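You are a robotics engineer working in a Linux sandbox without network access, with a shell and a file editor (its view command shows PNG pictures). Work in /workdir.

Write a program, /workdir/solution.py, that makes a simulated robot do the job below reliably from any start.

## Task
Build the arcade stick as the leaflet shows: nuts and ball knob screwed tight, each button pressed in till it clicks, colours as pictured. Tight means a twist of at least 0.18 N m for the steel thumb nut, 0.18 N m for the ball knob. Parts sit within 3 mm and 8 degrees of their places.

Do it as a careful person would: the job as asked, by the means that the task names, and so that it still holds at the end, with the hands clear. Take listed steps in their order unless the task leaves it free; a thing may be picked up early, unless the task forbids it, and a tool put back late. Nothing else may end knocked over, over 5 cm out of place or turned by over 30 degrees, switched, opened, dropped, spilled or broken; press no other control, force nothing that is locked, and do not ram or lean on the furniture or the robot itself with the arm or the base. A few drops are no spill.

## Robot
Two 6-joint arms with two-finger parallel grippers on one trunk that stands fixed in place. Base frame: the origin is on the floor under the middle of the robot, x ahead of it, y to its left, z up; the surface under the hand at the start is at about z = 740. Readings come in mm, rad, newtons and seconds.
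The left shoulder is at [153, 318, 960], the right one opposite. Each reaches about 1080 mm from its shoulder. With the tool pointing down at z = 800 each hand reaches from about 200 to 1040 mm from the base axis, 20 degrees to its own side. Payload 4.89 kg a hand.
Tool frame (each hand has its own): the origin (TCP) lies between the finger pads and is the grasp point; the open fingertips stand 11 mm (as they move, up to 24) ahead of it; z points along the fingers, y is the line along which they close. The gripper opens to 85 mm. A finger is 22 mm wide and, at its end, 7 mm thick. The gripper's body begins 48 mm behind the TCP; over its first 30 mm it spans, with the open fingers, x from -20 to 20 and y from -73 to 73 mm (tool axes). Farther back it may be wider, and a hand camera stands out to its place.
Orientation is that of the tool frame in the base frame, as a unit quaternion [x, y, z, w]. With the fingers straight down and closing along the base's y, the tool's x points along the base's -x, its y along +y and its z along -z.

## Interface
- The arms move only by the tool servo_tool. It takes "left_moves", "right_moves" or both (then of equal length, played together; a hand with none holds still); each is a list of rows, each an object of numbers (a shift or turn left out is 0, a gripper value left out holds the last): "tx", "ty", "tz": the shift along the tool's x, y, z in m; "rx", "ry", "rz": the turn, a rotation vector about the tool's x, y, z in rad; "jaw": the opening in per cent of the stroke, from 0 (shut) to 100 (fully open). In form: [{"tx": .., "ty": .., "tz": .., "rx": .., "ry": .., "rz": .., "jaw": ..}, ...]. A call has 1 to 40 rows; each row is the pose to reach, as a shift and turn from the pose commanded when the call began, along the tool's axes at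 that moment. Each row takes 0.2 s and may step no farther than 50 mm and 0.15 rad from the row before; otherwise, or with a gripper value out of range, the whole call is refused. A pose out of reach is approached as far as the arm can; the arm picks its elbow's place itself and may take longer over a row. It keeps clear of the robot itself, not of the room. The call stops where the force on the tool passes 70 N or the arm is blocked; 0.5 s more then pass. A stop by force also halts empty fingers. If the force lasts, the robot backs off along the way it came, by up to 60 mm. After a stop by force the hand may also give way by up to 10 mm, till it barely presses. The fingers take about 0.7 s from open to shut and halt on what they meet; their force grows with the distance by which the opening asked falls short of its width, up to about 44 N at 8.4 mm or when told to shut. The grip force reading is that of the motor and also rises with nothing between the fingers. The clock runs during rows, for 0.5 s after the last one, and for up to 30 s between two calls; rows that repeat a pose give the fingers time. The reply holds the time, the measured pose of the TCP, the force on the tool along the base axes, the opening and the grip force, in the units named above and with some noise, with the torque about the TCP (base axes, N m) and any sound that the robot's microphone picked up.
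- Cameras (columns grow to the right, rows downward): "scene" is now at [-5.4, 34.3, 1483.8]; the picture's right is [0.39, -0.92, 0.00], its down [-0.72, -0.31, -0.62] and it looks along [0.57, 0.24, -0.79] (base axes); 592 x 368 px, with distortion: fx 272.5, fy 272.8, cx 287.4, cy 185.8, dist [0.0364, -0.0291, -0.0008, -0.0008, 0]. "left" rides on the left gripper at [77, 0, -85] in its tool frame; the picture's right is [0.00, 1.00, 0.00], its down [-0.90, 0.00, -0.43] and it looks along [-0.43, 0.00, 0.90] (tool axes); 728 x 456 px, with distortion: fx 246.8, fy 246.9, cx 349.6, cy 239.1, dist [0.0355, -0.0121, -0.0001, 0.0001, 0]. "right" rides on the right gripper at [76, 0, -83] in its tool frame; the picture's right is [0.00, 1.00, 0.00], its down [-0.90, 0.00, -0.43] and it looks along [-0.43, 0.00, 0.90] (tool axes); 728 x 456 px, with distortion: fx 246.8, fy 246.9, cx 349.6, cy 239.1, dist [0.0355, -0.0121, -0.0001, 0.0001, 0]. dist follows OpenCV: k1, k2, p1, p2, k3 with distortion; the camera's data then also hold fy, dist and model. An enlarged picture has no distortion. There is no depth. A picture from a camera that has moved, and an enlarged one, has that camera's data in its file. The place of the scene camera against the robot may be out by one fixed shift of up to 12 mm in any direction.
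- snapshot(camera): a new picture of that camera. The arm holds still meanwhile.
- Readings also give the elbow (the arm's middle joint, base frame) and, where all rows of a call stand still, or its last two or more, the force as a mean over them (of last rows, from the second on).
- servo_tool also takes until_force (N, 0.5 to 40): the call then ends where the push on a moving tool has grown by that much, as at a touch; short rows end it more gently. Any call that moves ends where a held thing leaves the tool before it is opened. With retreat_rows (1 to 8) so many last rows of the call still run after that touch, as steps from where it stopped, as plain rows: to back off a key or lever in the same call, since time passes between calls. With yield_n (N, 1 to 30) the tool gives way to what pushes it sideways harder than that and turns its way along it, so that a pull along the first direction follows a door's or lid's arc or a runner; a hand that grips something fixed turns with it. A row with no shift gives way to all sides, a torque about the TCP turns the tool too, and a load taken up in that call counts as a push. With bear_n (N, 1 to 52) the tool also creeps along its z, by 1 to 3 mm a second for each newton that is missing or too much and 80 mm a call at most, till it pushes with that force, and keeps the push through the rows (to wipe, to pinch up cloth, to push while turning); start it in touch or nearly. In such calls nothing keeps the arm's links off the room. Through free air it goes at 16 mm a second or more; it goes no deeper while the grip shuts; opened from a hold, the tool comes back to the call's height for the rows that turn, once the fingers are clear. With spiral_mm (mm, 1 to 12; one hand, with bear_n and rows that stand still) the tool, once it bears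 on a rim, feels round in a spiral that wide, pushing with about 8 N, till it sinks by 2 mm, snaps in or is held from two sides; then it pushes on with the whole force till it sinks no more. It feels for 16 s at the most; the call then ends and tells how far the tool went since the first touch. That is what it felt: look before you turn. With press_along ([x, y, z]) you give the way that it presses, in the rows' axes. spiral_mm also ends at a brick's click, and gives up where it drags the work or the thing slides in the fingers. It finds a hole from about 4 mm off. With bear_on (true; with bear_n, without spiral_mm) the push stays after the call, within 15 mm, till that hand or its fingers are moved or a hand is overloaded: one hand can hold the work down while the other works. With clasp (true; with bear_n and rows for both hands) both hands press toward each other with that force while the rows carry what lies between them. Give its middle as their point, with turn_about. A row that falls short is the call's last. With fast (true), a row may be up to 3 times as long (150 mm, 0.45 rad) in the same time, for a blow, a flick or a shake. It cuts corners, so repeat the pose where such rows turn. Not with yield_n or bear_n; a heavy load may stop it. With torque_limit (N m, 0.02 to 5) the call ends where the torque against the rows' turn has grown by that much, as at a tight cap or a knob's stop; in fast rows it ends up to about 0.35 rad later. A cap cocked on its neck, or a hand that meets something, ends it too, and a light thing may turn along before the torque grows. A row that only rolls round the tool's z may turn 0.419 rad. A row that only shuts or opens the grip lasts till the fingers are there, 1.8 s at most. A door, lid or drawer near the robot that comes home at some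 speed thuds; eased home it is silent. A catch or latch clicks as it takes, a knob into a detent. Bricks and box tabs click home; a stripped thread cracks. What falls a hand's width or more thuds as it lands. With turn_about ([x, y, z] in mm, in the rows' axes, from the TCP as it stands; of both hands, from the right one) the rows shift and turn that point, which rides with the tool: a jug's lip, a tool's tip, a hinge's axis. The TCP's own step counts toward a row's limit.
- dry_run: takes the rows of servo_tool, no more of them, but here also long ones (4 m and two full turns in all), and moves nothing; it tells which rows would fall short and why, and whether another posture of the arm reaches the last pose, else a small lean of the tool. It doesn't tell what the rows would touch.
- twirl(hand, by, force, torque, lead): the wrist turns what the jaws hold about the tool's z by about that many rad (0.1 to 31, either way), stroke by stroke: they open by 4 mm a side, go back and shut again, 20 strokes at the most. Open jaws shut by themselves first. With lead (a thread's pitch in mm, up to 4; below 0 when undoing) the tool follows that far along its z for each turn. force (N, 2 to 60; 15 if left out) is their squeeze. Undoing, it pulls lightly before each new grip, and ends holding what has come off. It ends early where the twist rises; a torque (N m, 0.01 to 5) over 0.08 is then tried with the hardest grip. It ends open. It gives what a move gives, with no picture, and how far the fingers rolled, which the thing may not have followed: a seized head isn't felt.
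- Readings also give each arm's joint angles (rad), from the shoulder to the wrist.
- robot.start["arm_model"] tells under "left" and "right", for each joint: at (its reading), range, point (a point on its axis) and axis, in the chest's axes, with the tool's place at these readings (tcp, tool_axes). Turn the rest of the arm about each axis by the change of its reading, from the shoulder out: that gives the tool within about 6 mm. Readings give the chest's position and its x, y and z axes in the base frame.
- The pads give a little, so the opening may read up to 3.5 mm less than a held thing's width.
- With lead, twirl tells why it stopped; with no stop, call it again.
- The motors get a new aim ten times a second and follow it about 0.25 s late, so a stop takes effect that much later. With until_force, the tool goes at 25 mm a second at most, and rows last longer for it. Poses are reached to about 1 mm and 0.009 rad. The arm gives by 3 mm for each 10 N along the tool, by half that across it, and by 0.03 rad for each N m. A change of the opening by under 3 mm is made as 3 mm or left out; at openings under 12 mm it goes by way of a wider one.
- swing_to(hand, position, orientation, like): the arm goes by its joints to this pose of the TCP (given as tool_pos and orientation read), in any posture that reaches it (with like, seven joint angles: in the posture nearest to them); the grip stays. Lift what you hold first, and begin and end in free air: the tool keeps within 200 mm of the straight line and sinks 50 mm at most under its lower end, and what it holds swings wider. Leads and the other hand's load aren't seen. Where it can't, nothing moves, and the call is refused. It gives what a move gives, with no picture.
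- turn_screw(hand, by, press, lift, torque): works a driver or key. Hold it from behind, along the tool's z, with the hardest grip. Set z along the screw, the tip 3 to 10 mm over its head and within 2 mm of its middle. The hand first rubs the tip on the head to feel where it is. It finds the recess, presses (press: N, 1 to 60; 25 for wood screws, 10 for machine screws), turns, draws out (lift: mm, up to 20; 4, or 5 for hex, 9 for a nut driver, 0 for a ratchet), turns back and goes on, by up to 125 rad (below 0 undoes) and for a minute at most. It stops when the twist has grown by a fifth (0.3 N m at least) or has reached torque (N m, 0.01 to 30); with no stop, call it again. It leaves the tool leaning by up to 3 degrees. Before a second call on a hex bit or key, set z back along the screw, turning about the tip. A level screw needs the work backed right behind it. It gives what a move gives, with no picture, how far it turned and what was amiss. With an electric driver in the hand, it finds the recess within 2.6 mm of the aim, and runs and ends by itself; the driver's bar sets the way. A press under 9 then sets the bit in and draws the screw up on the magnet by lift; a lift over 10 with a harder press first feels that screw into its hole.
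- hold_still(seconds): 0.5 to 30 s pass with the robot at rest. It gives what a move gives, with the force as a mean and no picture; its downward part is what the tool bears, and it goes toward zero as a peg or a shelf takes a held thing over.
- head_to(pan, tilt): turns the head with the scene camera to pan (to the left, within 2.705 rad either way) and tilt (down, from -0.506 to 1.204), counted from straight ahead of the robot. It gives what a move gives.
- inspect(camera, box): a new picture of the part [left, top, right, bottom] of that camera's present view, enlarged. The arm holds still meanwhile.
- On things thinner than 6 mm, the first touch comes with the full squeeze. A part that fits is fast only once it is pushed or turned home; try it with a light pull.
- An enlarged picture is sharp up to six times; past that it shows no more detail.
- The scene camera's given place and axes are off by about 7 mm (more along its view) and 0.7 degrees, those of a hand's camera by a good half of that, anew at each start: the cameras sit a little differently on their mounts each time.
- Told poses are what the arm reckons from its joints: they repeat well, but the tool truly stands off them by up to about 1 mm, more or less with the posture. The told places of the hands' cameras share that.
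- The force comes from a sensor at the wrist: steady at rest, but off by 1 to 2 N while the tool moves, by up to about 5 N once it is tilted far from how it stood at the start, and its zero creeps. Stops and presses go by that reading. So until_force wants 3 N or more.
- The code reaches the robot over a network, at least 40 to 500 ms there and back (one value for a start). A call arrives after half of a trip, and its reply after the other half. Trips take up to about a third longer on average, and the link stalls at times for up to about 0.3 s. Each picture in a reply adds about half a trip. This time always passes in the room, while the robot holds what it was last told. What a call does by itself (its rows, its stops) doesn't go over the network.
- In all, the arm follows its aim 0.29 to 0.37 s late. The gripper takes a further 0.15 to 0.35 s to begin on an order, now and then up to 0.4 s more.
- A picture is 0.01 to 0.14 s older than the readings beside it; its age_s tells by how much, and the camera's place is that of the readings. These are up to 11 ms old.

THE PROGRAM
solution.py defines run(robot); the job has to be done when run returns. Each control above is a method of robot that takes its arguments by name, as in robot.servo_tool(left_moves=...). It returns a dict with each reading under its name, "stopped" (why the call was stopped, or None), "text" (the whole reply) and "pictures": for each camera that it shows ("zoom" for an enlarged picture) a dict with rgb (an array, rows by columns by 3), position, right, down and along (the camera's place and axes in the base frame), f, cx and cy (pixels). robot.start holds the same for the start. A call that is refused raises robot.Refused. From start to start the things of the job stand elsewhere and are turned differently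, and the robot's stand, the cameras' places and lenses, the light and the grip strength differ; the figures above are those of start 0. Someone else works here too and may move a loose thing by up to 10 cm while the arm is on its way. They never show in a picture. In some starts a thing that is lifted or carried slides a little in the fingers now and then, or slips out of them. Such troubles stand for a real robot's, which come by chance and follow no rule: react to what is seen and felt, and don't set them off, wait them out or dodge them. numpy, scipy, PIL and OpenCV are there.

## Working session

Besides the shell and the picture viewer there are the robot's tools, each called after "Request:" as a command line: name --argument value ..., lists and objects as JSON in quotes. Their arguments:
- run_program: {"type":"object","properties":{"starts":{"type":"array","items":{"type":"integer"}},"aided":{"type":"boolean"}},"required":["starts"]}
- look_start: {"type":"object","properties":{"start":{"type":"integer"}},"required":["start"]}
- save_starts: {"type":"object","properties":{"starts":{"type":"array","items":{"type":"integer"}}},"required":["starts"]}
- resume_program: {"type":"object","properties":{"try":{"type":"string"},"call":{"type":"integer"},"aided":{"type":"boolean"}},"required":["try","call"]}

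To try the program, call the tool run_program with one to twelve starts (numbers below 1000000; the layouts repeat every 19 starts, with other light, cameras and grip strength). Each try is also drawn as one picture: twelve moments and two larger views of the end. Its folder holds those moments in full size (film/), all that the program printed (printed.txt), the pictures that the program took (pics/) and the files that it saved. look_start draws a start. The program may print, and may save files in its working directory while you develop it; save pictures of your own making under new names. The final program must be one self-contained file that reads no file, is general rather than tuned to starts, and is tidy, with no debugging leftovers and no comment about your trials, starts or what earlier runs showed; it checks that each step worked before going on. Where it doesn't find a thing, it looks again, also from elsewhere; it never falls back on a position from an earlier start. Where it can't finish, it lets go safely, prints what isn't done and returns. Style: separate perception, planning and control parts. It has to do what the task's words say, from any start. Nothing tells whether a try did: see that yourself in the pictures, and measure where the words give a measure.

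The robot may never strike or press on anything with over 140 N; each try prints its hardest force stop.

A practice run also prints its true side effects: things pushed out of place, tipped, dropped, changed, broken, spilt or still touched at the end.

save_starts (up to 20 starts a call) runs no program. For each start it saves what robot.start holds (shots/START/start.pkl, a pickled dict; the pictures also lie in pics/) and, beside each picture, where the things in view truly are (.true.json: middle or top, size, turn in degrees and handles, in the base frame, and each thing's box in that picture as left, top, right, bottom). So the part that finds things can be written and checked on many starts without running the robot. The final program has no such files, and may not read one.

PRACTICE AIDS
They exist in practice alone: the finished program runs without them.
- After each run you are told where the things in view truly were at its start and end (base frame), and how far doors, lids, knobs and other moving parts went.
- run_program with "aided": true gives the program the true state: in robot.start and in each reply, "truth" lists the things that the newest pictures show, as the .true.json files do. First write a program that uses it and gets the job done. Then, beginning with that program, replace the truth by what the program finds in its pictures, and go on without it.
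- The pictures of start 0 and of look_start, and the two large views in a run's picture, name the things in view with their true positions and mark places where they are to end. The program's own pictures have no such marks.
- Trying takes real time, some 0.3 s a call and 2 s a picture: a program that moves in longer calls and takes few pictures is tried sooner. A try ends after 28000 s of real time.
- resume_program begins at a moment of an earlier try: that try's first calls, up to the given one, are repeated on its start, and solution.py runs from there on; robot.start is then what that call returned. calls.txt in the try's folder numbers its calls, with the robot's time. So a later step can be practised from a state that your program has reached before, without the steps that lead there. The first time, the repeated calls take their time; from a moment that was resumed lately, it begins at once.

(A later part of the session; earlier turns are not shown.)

```bash
cd /workdir; cat src/00_head.py src/10_shapes.py
```

```text
"""Builds the arcade stick that the leaflet shows.

Lengths are in mm, angles in rad, poses are 4x4 matrices in the robot's base frame.
The file has five parts: geometry helpers, the product, perception, planning and control, and the job itself.
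"""
import copy
from contextlib import suppress
from dataclasses import dataclass, replace
from functools import lru_cache

import cv2
import numpy as np
from scipy.optimize import least_squares
from scipy.spatial import cKDTree
from scipy.spatial.transform import Rotation

# ======================================================================================================================
# Geometry helpers
# ======================================================================================================================

EX, EY, UP = np.eye(3)
DEG = np.pi / 180


class Trouble(Exception):
    """A step did not go as planned, and may be tried again."""


class Lost(Exception):
    """A step cannot be done."""


def unit(v):
    v = np.asarray(v, float)
    return v / np.maximum(np.linalg.norm(v, axis=-1, keepdims=True), 1e-12)


def norm(v):
    return np.sqrt(np.einsum("...i,...i", v, v))


def angle(a, b):
    return float(np.arccos(np.clip(unit(a) @ unit(b), -1, 1)))


def turn(rotvec):
    return Rotation.from_rotvec(np.array(rotvec, float)).as_matrix()


def rotvec_of(matrix):
    return Rotation.from_matrix(matrix[:3, :3]).as_rotvec()


def pose(position=(0, 0, 0), rotation=np.eye(3)):
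    result = np.eye(4)
    result[:3, :3], result[:3, 3] = rotation, position
    return result


def inverse(frame):
    return pose(-frame[:3, 3] @ frame[:3, :3], frame[:3, :3].T)


def apply(frame, points):
    return np.asarray(points, float) @ frame[:3, :3].T + frame[:3, 3]


def shifted(frame, shift):
    """The pose moved by a shift given in the base frame."""
    return pose(frame[:3, 3] + shift, frame[:3, :3])


def along(frame, distance):
    """The pose moved along its own z axis."""
    return shifted(frame, frame[:3, 2] * distance)


def turned_about(frame, rotvec, point):
    rotation = turn(rotvec)
    return pose(point + rotation @ (frame[:3, 3] - point), rotation @ frame[:3, :3])


def swing(a, b):
    """Rotation vector of the shortest turn from direction a to direction b."""
    axis = np.cross(a, b)
    if norm(axis) < 1e-9:
        axis = np.cross(a, EX if abs(a[0]) < 0.9 else EY)
    return unit(axis) * angle(a, b)


def heading(yaw, tilt=np.pi / 2):
    """The direction that leans by tilt from the vertical towards yaw."""
    return np.array([np.sin(tilt) * np.cos(yaw), np.sin(tilt) * np.sin(yaw), np.cos(tilt)])


def yaw_of(frame):
    return float(np.arctan2(frame[1, 0], frame[0, 0]))


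def level(position, yaw=0.0):
    return pose(position, turn(UP * yaw))


def wrapped(radians):
    return (radians + np.pi) % (2 * np.pi) - np.pi


def box_surface(low, high, spacing):
    """Points spread over the faces of an axis-parallel box."""
    ticks = [np.linspace(a, b, int(np.ceil((b - a) / spacing)) + 1) for a, b in zip(low, high)]
    grid = np.stack(np.meshgrid(*ticks), -1).reshape(-1, 3)
    return grid[(np.isclose(grid, low) | np.isclose(grid, high)).any(1)]


def box_distance(points, low, high):
    gap = np.maximum(np.asarray(low) - points, points - np.asarray(high))
    return norm(np.maximum(gap, 0)) + np.minimum(gap.max(-1), 0)


def behind_box(points, eye, low, high):
    """Which points are hidden from the eye by an axis-parallel box."""
    ray = eye - points
    ray[np.abs(ray) < 1e-9] = 1e-9
    a, b = (np.asarray(low) - points) / ray, (np.asarray(high) - points) / ray
    enter, leave = np.minimum(a, b).max(1), np.maximum(a, b).min(1)
    return (enter < leave) & (leave > 0) & (enter < 1)


# ======================================================================================================================
# The product: shapes of the parts and their places
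# ======================================================================================================================

def circle(radius, centre, count=32):
    """Points and tangents of a level circle."""
    a = (np.arange(count) + 0.5) * 2 * np.pi / count
    radial = np.stack([np.cos(a), np.sin(a), 0 * a], 1)
    return radial * radius + centre, np.cross(UP, radial)


def segment(start, end, spacing):
    count = max(1, int(round(norm(end - start) / spacing)))
    share = (np.arange(count)[:, None] + 0.5) / count
    return start + share * (end - start), np.tile(unit(end - start), (count, 1))


def rectangle(half_x, half_y, centre, spacing):
    corners = np.array([[-half_x, -half_y, 0], [half_x, -half_y, 0], [half_x, half_y, 0], [-half_x, half_y, 0]], float) + centre
    return joined([segment(corners[i], corners[(i + 1) % 4], spacing) for i in range(4)])


def joined(curves):
    return np.vstack([c[0] for c in curves]), np.vstack([c[1] for c in curves])


class Turned:
    """A solid of revolution, given by its (radius, height) profile from the foot up, and the circles that show as edges."""

    RAY_STEPS = np.array([0.7, 1.4, 2.2, 3.2, 4.5, 6, 8, 10.5, 13, 16, 19, 22, 25, 28, 32])

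    def __init__(self, profile, edges, bore=0.0, spacing=2.0):
        self.profile = np.array(profile, float)
        self.radius, self.height, self.bore, self.spacing = self.profile[:, 0].max(), self.profile[-1, 1], bore, spacing
        self.middle = np.array([0, 0, self.height / 2])
        self.edges = joined([circle(r, [0, 0, z], max(12, int(2 * np.pi * r / spacing))) for r, z in edges])
        self.discs = [(max(r0, r1), z0, z1) for (r0, z0), (r1, z1) in zip(self.profile[:-1], self.profile[1:]) if z1 > z0]
        rings = [circle(r, [0, 0, z], 16)[0] for r, z in self.profile]
        self.pieces = [np.vstack(pair) for pair in zip(rings[:-1], rings[1:])]
        self.hull = np.vstack(rings)

    def distance(self, points):
        section = np.stack([np.hypot(points[..., 0], points[..., 1]), points[..., 2]], -1)
        return np.min([box_distance(section, (-r, z0), (r, z1)) for r, z0, z1 in self.discs], 0)

    def hides(self, points, eye):
        """Which points on the solid's own surface are hidden from the eye."""
        samples = points[:, None] + unit(eye - points)[:, None] * self.RAY_STEPS[:, None]
        r, z = np.hypot(samples[..., 0], samples[..., 1]), samples[..., 2]
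        wall = np.interp(z, self.profile[:, 1] + np.arange(len(self.profile)) * 1e-4, self.profile[:, 0])
        return ((z > 0.05) & (z < self.height - 0.05) & (r < wall - 0.05) & (r > self.bore + 0.05)).any(1)

    def flanks(self, eye):
        """The lines along which the view grazes the side walls."""
        lines, distance, bearing = [], max(np.hypot(eye[0], eye[1]), 1e-6), np.arctan2(eye[1], eye[0])
        for (r0, z0), (r1, z1) in zip(self.profile[:-1], self.profile[1:]):
            if z1 - z0 < self.spacing:
                continue
            cosine = (r0 + (r1 - r0) * (eye[2] - z0) / (z1 - z0)) / distance
            if abs(cosine) < 0.7:
                for side in (-1, 1):
                    radial = heading(bearing + side * np.arccos(cosine))
                    lines.append(segment(radial * r0 + UP * z0, radial * r1 + UP * z1, self.spacing))
        return lines

    def outline(self, eye):
        points, tangents = joined([self.edges] + self.flanks(eye))
        seen = ~self.hides(points, eye)
        return points[seen], tangents[seen]


class Ball(Turned):
    """A sphere with a flat foot and a threaded hole in it."""

    def __init__(self, radius, height, hole):
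        z = height * (1 - np.cos(np.linspace(0, np.pi, 12))) / 2
        super().__init__(np.stack([np.sqrt(np.maximum(radius ** 2 - (z - height + radius) ** 2, 0)), z], 1), [(hole, 0)])
        self.radius, self.hole, self.middle = radius, hole, np.array([0, 0, height - radius])
        self.pieces = [self.hull]

    def distance(self, points):
        return np.maximum(norm(points - self.middle) - self.radius, -points[..., 2])

    def outline(self, eye):
        depth = self.radius ** 2 / norm(eye - self.middle)
        points, tangents = circle(np.sqrt(self.radius ** 2 - depth ** 2), [0, 0, depth], 64)
        rotation = turn(swing(UP, unit(eye - self.middle)))
        points, tangents = points @ rotation.T + self.middle, tangents @ rotation.T
        round_part = points[:, 2] > 0
        curves = [(points[round_part], tangents[round_part])]
        if -unit(eye)[2] > 0.25:
            curves.append(self.edges)
        return joined(curves)


class LeverUnit:
    """A switch box under a plate with two stud holes, and the shaft on top. The plate's long side runs along y."""

    BOX, BOX_HEIGHT, HALF_WIDTH, HALF_LENGTH, PLATE_TOP, HOLE_PITCH, HOLE = 21.5, 28.0, 27.0, 60.0, 32.0, 46.0, 3.6
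    shaft = Turned([(4.9, 0), (4.9, 30), (3, 30), (3, 39), (2.2, 40)], [(4.9, 0), (4.9, 30), (2.2, 40)])
    height = PLATE_TOP + shaft.height
    radius = float(np.hypot(HALF_WIDTH, HALF_LENGTH))
    middle = np.array([0, 0, PLATE_TOP - 2])

    def __init__(self):
        self.top = UP * self.PLATE_TOP
        holes = [circle(self.HOLE, self.top + side * self.HOLE_PITCH * EY, 16) for side in (-1, 1)]
        self.edges = joined([rectangle(self.HALF_WIDTH, self.HALF_LENGTH, self.top, 4),
                             rectangle(self.HALF_WIDTH, self.HALF_LENGTH, UP * self.BOX_HEIGHT, 8)] + holes)
        self.plate = np.array([[-self.HALF_WIDTH, -self.HALF_LENGTH, self.BOX_HEIGHT], [self.HALF_WIDTH, self.HALF_LENGTH, self.PLATE_TOP]])
        self.box = np.array([[-self.BOX, -self.BOX, 0], [self.BOX, self.BOX, self.BOX_HEIGHT]])
        self.pieces = [box_surface(*self.plate, 15), box_surface(*self.box, 15), self.shaft.hull + self.top]
        self.hull = np.vstack(self.pieces)

    def distance(self, points):
        return np.min([box_distance(points, *self.plate), box_distance(points, *self.box), self.shaft.distance(points - self.top)], 0)

    def outline(self, eye):
        shaft_points, shaft_tangents = self.shaft.outline(eye - self.top)
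        points, tangents = joined([self.edges, (shaft_points + self.top, shaft_tangents)])
        seen = ~behind_box(points, eye, self.plate[0] + 0.1, self.plate[1] - 0.1)
        return points[seen], tangents[seen]


class Slab:
    """A box whose top face lies at z = 0, with the edges that show on that face."""

    middle = np.zeros(3)

    def __init__(self, half_x, half_y, depth, edges):
        self.box, self.edges = np.array([[-half_x, -half_y, -depth], [half_x, half_y, 0]], float), joined(edges)
        self.radius, self.height = float(np.hypot(half_x, half_y)), depth
        self.hull = box_surface(*self.box, 1000)
        self.pieces = [self.hull]

    def distance(self, points):
        return box_distance(points, *self.box)

    def outline(self, eye):
        return self.edges


class Board(Slab):
    """A slab whose sides show as well."""

    def outline(self, eye):
        points, tangents = self.edges
        foot = points - UP * self.height
        seen = (np.cross(tangents, UP) * (eye - foot)).sum(1) > 0.25 * norm(eye - foot)
        return joined([self.edges, (foot[seen], tangents[seen])])


def button_shape(rim):
    body, cap = rim - 1.9, rim - 4.25
    return Turned([(body - 1.5, 0), (body, 1.5), (body, 20.2), (rim, 20.2), (rim, 22.4), (rim - 1.3, 23.5), (cap, 23.5), (cap, 27.2),
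                   (cap - 2, 28.5), (0, 29)],
                  [(body, 1.5), (rim, 20.2), (rim, 22.4), (cap, 23.5), (cap, 27.2)])


@dataclass(eq=False)
class Hold:
    """Where the fingers close on a part: its width there, the height over its foot, and how far the tips reach past.

    The side that the pads can bear on runs up and down from that height by span. An endwise hold closes on the two ends.
    """
    width: float
    height: float
    depth: float
    span: float = 0.0
    endwise: bool = False


def by_the_ends(length, depth):
    return Hold(length, length / 2, depth, endwise=True)


@dataclass(eq=False)
class Kind:
    """A kind of part. The first of its holds is the one to fit it by."""
    name: str
    shape: object
    colour: str
    holds: tuple = ()


def button(colour, rim):
    return Kind(f"{colour} button", button_shape(rim), colour, (Hold(2 * rim, 21.4, 7, 1), Hold(2 * rim - 3.8, 7, 5, 5), by_the_ends(29, 6)))


LEVER = Kind("lever unit", LeverUnit(), "steel", (Hold(9.8, 50, 12, 12),))
NUT = Kind("thumb nut", Turned([(8, 0), (8, 4), (12.3, 4), (12.3, 13.8), (11.7, 14.7)],
                               [(12.3, 4.2), (11.7, 14.7), (3.65, 14.7), (3.65, 0), (8, 0)], 3.65, 1.1),
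           "steel", (Hold(25.5, 9.5, 4.5, 4.5), by_the_ends(14.7, 5)))
SLEEVE = Kind("shaft sleeve", Turned([(7.3, 0), (7.3, 29.3)], [(7.3, 0), (7.3, 29.3), (5, 29.3), (5, 0)], 5, 1.3),
              "black", (Hold(14.7, 20, 6, 9), by_the_ends(29.3, 4)))
WASHER = Kind("dust washer", Turned([(19.9, 0), (19.9, 2.9)], [(19.9, 0), (19.9, 2.9), (8, 2.9), (8, 0)], 8), "black", (Hold(40, 1.5, 4, 1.4),))
BALL = Kind("ball knob", Ball(17.4, 32.1, 3.0), "red", (Hold(34.6, 14.7, 8),))
WHITE = button("white", 13.6)
BLUE, RED, YELLOW, GREEN = (button(colour, 16.6) for colour in ("blue", "red", "yellow", "green"))
STAND = Kind("washer stand", Turned([(12, 0), (12, 12), (5, 12), (5, 17)], [(12, 12)]), "wood")
UNKNOWN = Kind("something", Turned([(17, 0), (17, 32)], [(17, 32)]), "any")
BUTTONS = (WHITE, BLUE, RED, YELLOW, GREEN)
THREADED = (NUT, BALL)
KINDS = (LEVER, NUT, SLEEVE, WASHER, BALL) + BUTTONS


@dataclass(eq=False)
class Place:
    """Where the foot of a part belongs, in the panel's frame: x runs from the stick to the buttons, z = 0 is the panel's face.

    On its way down the part meets its hole or pin with its foot at the height entry, and is caught by it below the height caught.
    """
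    kind: Kind
    x: float
    y: float
    z: float
    entry: float
    caught: float

    @property
    def frame(self):
        return pose((self.x, self.y, self.z))


STICK, WINDOW, STUD_HEIGHT, PLATE_TOP, BUTTON_SEAT = (-92.0, -5.0), 22.5, 17.0, 4.2, -20.0
STUDS = [(STICK[0], STICK[1] + side * LeverUnit.HOLE_PITCH) for side in (-1, 1)]
SHAFT_TOP = PLATE_TOP + LeverUnit.shaft.height
LEAFLET = ([Place(LEVER, *STICK, PLATE_TOP - LeverUnit.PLATE_TOP, 0, -25)]
           + [Place(NUT, *stud, PLATE_TOP, STUD_HEIGHT, STUD_HEIGHT - 3.5) for stud in STUDS]
           + [Place(SLEEVE, *STICK, PLATE_TOP, SHAFT_TOP, 15), Place(WASHER, *STICK, PLATE_TOP, SHAFT_TOP, 22),
              Place(BALL, *STICK, PLATE_TOP + 29.5, SHAFT_TOP, SHAFT_TOP - 2.8)]
           + [Place(kind, x, y, BUTTON_SEAT, 0, -4) for kind, x, y in (
               (WHITE, 37, 66), (WHITE, 78, 66), (WHITE, 119, 66),
               (BLUE, -4, 4), (RED, 37, 16), (YELLOW, 78, 16), (GREEN, 119, 10),
               (GREEN, -8, -42), (YELLOW, 33, -30), (RED, 74, -30), (BLUE, 115, -36))])
HOLES = [(place.x, place.y, place.kind.shape.radius - 1.6) for place in LEAFLET if place.kind in BUTTONS]
CASE = Slab(150, 96, 49, [rectangle(148, 94, [0, 0, 0], 5), rectangle(WINDOW, WINDOW, [*STICK, 0], 3)]
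            + [circle(r, [x, y, 0], 24) for x, y, r in HOLES])
STUD = Turned([(3, 0), (3, STUD_HEIGHT)], [(3, 0)])
BOARD = Board(148.5, 398.7, 12, [rectangle(148.5, 398.7, [0, 0, 0], 6)])
MAT = np.array([[-384.0, -585.0], [359.0, 564.0]])
SHEET = Slab(150, 210, 1, [rectangle(150, 210, [0, 0, 0], 6)])
SHEET_ON_FOOT = pose(rotation=turn(-60 * DEG * EY)) @ pose(SHEET.box[1, 0] * EX)
TABLE_Z, STAND_TOP = 740.0, 12.0
BOARD_Z = TABLE_Z + BOARD.height


@dataclass(eq=False)
class Thing:
    """A part that was seen: its pose, how well its shape matched the picture, and how far to trust that."""
    kind: Kind
    frame: np.ndarray
    score: float = 0.0
    evidence: float = 0.0
    trust: float = 0.0

    @property
    def middle(self):
        return apply(self.frame, self.kind.shape.middle)

    @property
    def tilt(self):
        return angle(self.frame[:3, 2], UP)

    @property
    def hull(self):
        return apply(self.frame, self.kind.shape.hull)

    def distance(self, points):
        return self.kind.shape.distance(apply(inverse(self.frame), points))
```

```bash
cd /workdir; cat src/20_fit.py src/24_layout.py
```

```text
# ======================================================================================================================
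# Perception: pictures and the fitting of shapes to their edges
# ======================================================================================================================

def fingertip(opening):
    """How far the fingertips stand ahead of the TCP."""
    return float(np.interp(opening, [0, 20, 30, 45, 60, 85], [24.2, 24.2, 23.6, 22, 19, 11]))


def finger_boxes(opening):
    """The pads, finger backs and knuckles as boxes in the tool frame."""
    tip, half = fingertip(opening), opening / 2
    boxes = []
    for width, inner, outer, back, front in ((11, 0, 7.3, 37.5, 0), (7.5, 7, 13.5, 38, 6), (14, 0, 33, 58, 37)):
        boxes.append(([-width, half + inner, tip - back], [width, half + outer, tip - front]))
        boxes.append(([-width, -half - outer, tip - back], [width, -half - inner, tip - front]))
    return boxes


def told_camera(picture):
    u, _, vt = np.linalg.svd(np.stack([picture["right"], picture["down"], picture["along"]], 1))
    return pose(picture["position"], u @ vt)


class View:
    """An undistorted picture of a hand camera, with the poses of camera and tool."""

    def __init__(self, picture, mount, fix, opening):
        self.told = told_camera(picture)
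        self.tool, self.camera, self.opening = self.told @ inverse(mount), self.told @ fix, opening
        self.rgb, self.f, self.centre = picture["rgb"], float(picture["f"]), np.array([picture["cx"], picture["cy"]], float)
        self.size = np.array(self.rgb.shape[1::-1])
        self.tensors, self.screens, self.blind = {}, [], np.zeros(self.rgb.shape[:2], bool)

    @property
    def eye(self):
        return self.camera[:3, 3]

    def project(self, points):
        local = (points - self.eye) @ self.camera[:3, :3]
        return local[..., :2] / np.maximum(local[..., 2:], 1e-3) * self.f + self.centre

    def ray(self, pixels):
        flat = (np.asarray(pixels, float) - self.centre) / self.f
        return unit(np.concatenate([flat, np.ones_like(flat[..., :1])], -1) @ self.camera[:3, :3].T)

    def on_level(self, pixels, z):
        ray = self.ray(pixels)
        return self.eye + ray * ((z - self.eye[2]) / np.minimum(ray[..., 2:], -1e-3))

    def pixel_size(self, point):
        return float((point - self.eye) @ self.camera[:3, 2]) / self.f

    def shows(self, points, margin=3):
        """Which points lie inside the picture and are not hidden: by the fingers, a screen (a pose and a box) or a blind spot."""
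        pixels = self.project(points)
        seen = ((pixels > margin) & (pixels < self.size - 1 - margin)).all(1)
        seen[seen] = ~self.blind[pixels[seen, 1].astype(int), pixels[seen, 0].astype(int)]
        low = np.flatnonzero(seen & (pixels[:, 1] > self.centre[1]))
        if len(low):
            to_tool = inverse(self.tool)
            local, eye = apply(to_tool, points[low]), apply(to_tool, self.eye)
            hidden = [behind_box(local, eye, np.add(a, -0.4), np.add(b, 0.4)) for a, b in finger_boxes(self.opening)]
            seen[low] = ~np.any(hidden, 0) & (pixels[low, 1] < self.centre[1] + 0.45 * self.f)
        for frame, box in self.screens:
            to_box = inverse(frame)
            seen &= ~behind_box(apply(to_box, points), apply(to_box, self.eye), *box)
        return seen

    def silhouette(self, pieces, grow=0.0):
        """A mask of the pixels that convex sets of points cover, grown by some mm."""
        mask = np.zeros(self.rgb.shape[:2], np.uint8)
        for points in pieces:
            points = points[(points - self.eye) @ self.camera[:3, 2] > 15]
            if len(points) > 2:
                corners = cv2.convexHull(np.round(self.project(points)).astype(np.int32))
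                cv2.fillConvexPoly(mask, corners, 1)
                if grow:
                    cv2.polylines(mask, [corners], True, 1, int(2 * grow / self.pixel_size(points.mean(0))) + 1)
        return mask > 0

    def covered_by(self, shape, frame, grow=0.0):
        return self.silhouette([apply(frame, piece) for piece in shape.pieces], grow)

    def tensor(self, blur):
        """The structure tensor of the colour gradient, and the gradient of the grain, at a blur given in pixels."""
        blur = float(2 ** (np.round(2 * np.log2(np.clip(blur, 1.0, 6))) / 2))
        if blur not in self.tensors:
            image = cv2.GaussianBlur(np.sqrt(self.rgb.astype(np.float32) + 8), (0, 0), blur)
            gx, gy = (cv2.Sobel(image, cv2.CV_32F, dx, 1 - dx, scale=blur / 8) for dx in (1, 0))
            tensor = np.dstack([(gx * gx).sum(2), (gx * gy).sum(2), (gy * gy).sum(2)])
            self.tensors[blur] = tensor, float(np.median(np.sqrt(tensor[::4, ::4, 0] + tensor[::4, ::4, 2])))
        return self.tensors[blur]

    def edge_profiles(self, points, tangents, offsets, blur):
        """For each point of an outline: the way across it, and the strength of like-running edges at offsets that way."""
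        across = unit(np.cross(tangents, points - self.eye))
        pixels = self.project(points[:, None] + across[:, None] * offsets[:, None]).astype(np.float32)
        tensor, grain = self.tensor(blur)
        j = cv2.remap(tensor, pixels[..., 0], pixels[..., 1], cv2.INTER_LINEAR)
        way = unit(self.project(points + 0.1 * tangents) - self.project(points))
        c, s = way[:, :1], way[:, 1:]
        lengthwise = np.maximum(j[..., 0] * c * c + 2 * j[..., 1] * c * s + j[..., 2] * s * s, 0)
        crosswise = np.maximum(j[..., 0] + j[..., 2] - lengthwise, 0)
        return across, np.maximum(np.sqrt(crosswise) - 1.3 * np.sqrt(lengthwise), 0) / (1.5 * grain + 0.04)


def whole_outline(shape, frame, view):
    points, tangents = shape.outline(apply(inverse(frame), view.eye))
    return apply(frame, points), tangents @ frame[:3, :3].T


def visible_outline(shape, frame, view):
    points, tangents = whole_outline(shape, frame, view)
    seen = view.shows(points)
    return points[seen], tangents[seen]


def match_edges(shape, frame, view, reach):
    """Outline points, the way across the outline, the offset of the likeliest edge within reach, and trust in it."""
    points, tangents = visible_outline(shape, frame, view)
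    if len(points) < 4:
        return np.zeros((0, 3)), np.zeros((0, 3)), np.zeros(0), np.zeros(0)
    pixel = view.pixel_size(points.mean(0))
    reach = max(reach, 2 * pixel)
    offsets = np.linspace(-reach, reach, 21)
    across, strength = view.edge_profiles(points, tangents, offsets, max(reach / 7, 0.16) / pixel)
    before, middle, after = strength[:, :-2], strength[:, 1:-1], strength[:, 2:]
    merit = ((middle >= before) & (middle > after)) * middle / (middle + 2) * np.exp(-(offsets[1:-1] / reach) ** 2 * 1.5)
    rows, best = np.arange(len(points)), merit.argmax(1)
    a, b, c = before[rows, best], middle[rows, best], after[rows, best]
    offset = offsets[best + 1] + (offsets[1] - offsets[0]) * np.clip(0.5 * (a - c) / (a - 2 * b + c - 1e-9), -0.5, 0.5)
    return points, across, offset, (merit[rows, best] > 0) * b * b / (b * b + 1)


def support_of(shape, frame, views, slack=0.35):
    """How much of the outline lies on edges of the pictures, from 0 to 1."""
    scores = []
    for view in views:
        points, _, offset, trust = match_edges(shape, frame, view, 2.5 * slack)
        if len(points):
            scores.append(trust * np.exp(-0.5 * (offset / max(slack, 0.8 * view.pixel_size(points.mean(0)))) ** 2))
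    return float(np.concatenate(scores).mean()) if scores else 0.0


def fit(shape, frame, views, reaches=(3, 2, 1.2, 0.7), shift_spread=(20, 20, 20), turn_spread=(0.5, 0.5, 0.5), axes=np.eye(3)):
    """Moves a shape till its outline lies on the pictures' edges.

    The spreads tell how far, along and about the given axes, the shape may be from its first pose.
    """
    first, centre = frame, apply(frame, shape.middle)
    stiffness = np.zeros((6, 6))
    stiffness[:3, :3] = axes @ np.diag(1 / np.square(shift_spread)) @ axes.T
    stiffness[3:, 3:] = axes @ np.diag(1 / np.square(turn_spread)) @ axes.T
    for reach in reaches:
        for _ in range(2):
            points, across, offset, trust = (np.concatenate(c) for c in zip(*[match_edges(shape, frame, v, reach) for v in views]))
            if len(points) < 10:
                return frame
            middle = apply(frame, shape.middle)
            slope = np.hstack([across, np.cross(points - middle, across)])
            drift = np.concatenate([middle - centre, rotvec_of(frame @ inverse(first))])
            step = np.zeros(6)
            for tolerance in (0.6, 0.35, 0.25):
                weight = trust / (1 + ((offset - slope @ step) / (tolerance * reach)) ** 2) ** 2 / (0.6 * reach) ** 2
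                step = np.linalg.solve(slope.T * weight @ slope + stiffness, slope.T @ (weight * offset) - stiffness @ drift)
            frame = shifted(turned_about(frame, step[3:], middle), step[:3])
    return frame


# ======================================================================================================================
# Perception: the board, the case, and the camera's place on the hand
# ======================================================================================================================

PLAN_CELL = 4


def plan_view(view, z):
    """The picture as seen from straight above on a level plane: the plane's points, their colours, and which of them show."""
    x, y = np.meshgrid(np.arange(100, 1200, PLAN_CELL), np.arange(-400, 1150, PLAN_CELL), indexing="ij")
    points = np.stack([x, y, np.full(x.shape, z)], -1).astype(float)
    pixels = view.project(points).astype(np.float32)
    image = cv2.GaussianBlur(view.rgb.astype(np.float32), (0, 0), 0.3 * PLAN_CELL * view.f / (view.eye[2] - z) + 0.3)
    colours = cv2.remap(image, pixels[..., 0], pixels[..., 1], cv2.INTER_LINEAR, borderMode=cv2.BORDER_REPLICATE)
    return points, colours + 4, view.shows(points.reshape(-1, 3)).reshape(x.shape)


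def match_pattern(points, signs, inside, reach, yaws, band):
    """Finds the level pose of a flat pattern in a plan view of signs: above 0 inside it, below 0 outside. Gives the pose and its merit from 0 to 1."""
    half = int((reach + band) / PLAN_CELL)
    signs = np.pad(signs, half).astype(np.float32)
    ticks = np.arange(-half, half + 1) * PLAN_CELL
    grid = np.stack(np.meshgrid(ticks, ticks, [0.0], indexing="ij"), -1)[:, :, 0]
    best = (-1.0, None)
    for yaw in yaws:
        depth = inside(grid @ turn(UP * yaw))
        template = (np.tanh(depth / PLAN_CELL) * (abs(depth) < band)).astype(np.float32)
        halves = [template * (side * (grid @ heading(yaw)) > 0) for side in (-1, 1)]
        merits = [cv2.matchTemplate(signs, part, cv2.TM_CCORR) / abs(part).sum() for part in halves]
        merit = 0.5 * np.min(merits, 0) + 0.5 * np.mean(merits, 0)
        index = np.unravel_index(merit.argmax(), merit.shape)
        if merit[index] > best[0]:
            best = (float(merit[index]), level(points[index], yaw))
    return best[::-1]


def inside_panel(points):
    flat = points[..., :2]
    holes = [norm(flat - (x, y)) - r for x, y, r in HOLES]
    return np.min([-box_distance(flat, *CASE.box[:, :2]) - 2, box_distance(flat - STICK, -WINDOW, WINDOW)] + holes, 0)


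def inside_open_mat(points):
    return np.minimum(-box_distance(points[..., :2], *MAT), box_distance(points[..., :2], *BOARD.box[:, :2]))


def find_case(view):
    """The white panel with its dark holes, or None."""
    points, colours, shown = plan_view(view, BOARD_Z + CASE.height - 3)
    light, window = np.log(colours.min(-1)) * shown, (9, 9)
    surround = cv2.blur(light, window) / np.maximum(cv2.blur(shown.astype(np.float32), window), 1e-3)
    frame, merit = match_pattern(points, np.tanh((light - surround) / 0.16) * shown, inside_panel, CASE.radius, np.arange(0, 360, 4) * DEG, 12)
    return fit(CASE, frame, [view], (14, 10, 7, 4, 3), (10, 10, 4), (0.04, 0.04, 0.1)) if merit > 0.35 else None


def find_board(view, case):
    """The grey board in the middle of the blue mat, or None. The white panel tells the colour of the light."""
    blueness = lambda rgb: np.log(rgb[..., 2] / rgb[..., 0])
    points, colours, shown = plan_view(view, case[2, 3])
    white = np.median(blueness(colours)[shown & (inside_panel(apply(inverse(case), points)) > 6)])
    points, colours, shown = plan_view(view, BOARD_Z - 6)
    signs = np.tanh((blueness(colours) - white - 0.19) / 0.06) * shown
    frame, merit = match_pattern(points, signs, inside_open_mat, norm(MAT).max(), np.arange(-6, 6.1, 1) * DEG, 30)
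    return shifted(frame, 6 * UP) if merit > 0.2 else None


def calibrate(views, case):
    """From several pictures of the panel: the camera's offset from its told place, and the case's pose."""
    sightings = []
    for view in views:
        frame = fit(CASE, case, [view], (9, 6, 4, 2.5, 1.5, 1, 0.7), (10, 10, 10), (0.1, 0.1, 0.1))
        points, _, offset, trust = match_edges(CASE, frame, view, 1.0)
        points = points[(trust > 0.5) & (abs(offset) < 0.4)]
        if len(points) > 120:
            sightings.append((view, apply(inverse(frame), points), (view.project(points) - view.centre) / view.f))
    if len(sightings) < 4:
        raise Trouble("the panel was not seen well enough")

    def unpack(x):
        return pose(x[:3], turn(x[3:6] / 200)), case @ pose(x[6:9], turn(x[9:] / 200))

    def misses(x):
        fix, frame = unpack(x)
        local = [apply(inverse(view.told @ fix) @ frame, points) for view, points, _ in sightings]
        return np.concatenate([(p[:, :2] - seen * p[:, 2:]).ravel() for p, (_, _, seen) in zip(local, sightings)] + [0.2 * x[:6]])

    result = least_squares(misses, np.zeros(12), loss="soft_l1", f_scale=0.5)
    if np.median(abs(result.fun)) > 0.6:
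        raise Trouble("the pictures of the panel do not agree")
    return unpack(result.x)


def find_leaflet(views, expected):
    """The pose of the foot of the leaflet, which leans behind the board, or None."""
    sheets = [fit(SHEET, expected @ pose(EY * y) @ SHEET_ON_FOOT, views, (14, 9, 6, 4, 2.5), (15, 15, 0.05), (1e-3, 1e-3, 0.05))
              for y in range(-105, 106, 15)]
    best = max(sheets, key=lambda sheet: sum(support_of(SHEET, sheet, [view], 0.7) * len(visible_outline(SHEET, sheet, view)[0]) for view in views))
    return best @ inverse(SHEET_ON_FOOT) if support_of(SHEET, best, views, 0.7) > 0.55 else None


def refine_board(views, board):
    board = fit(BOARD, board, views, (20, 12, 7, 4, 2.5, 1.5), (20, 20, 0.05), (1e-3, 1e-3, 0.03))
    if support_of(BOARD, board, views, 1.0) < 0.4:
        raise Trouble("the board's edges are not where they seemed to be")
    return board
```

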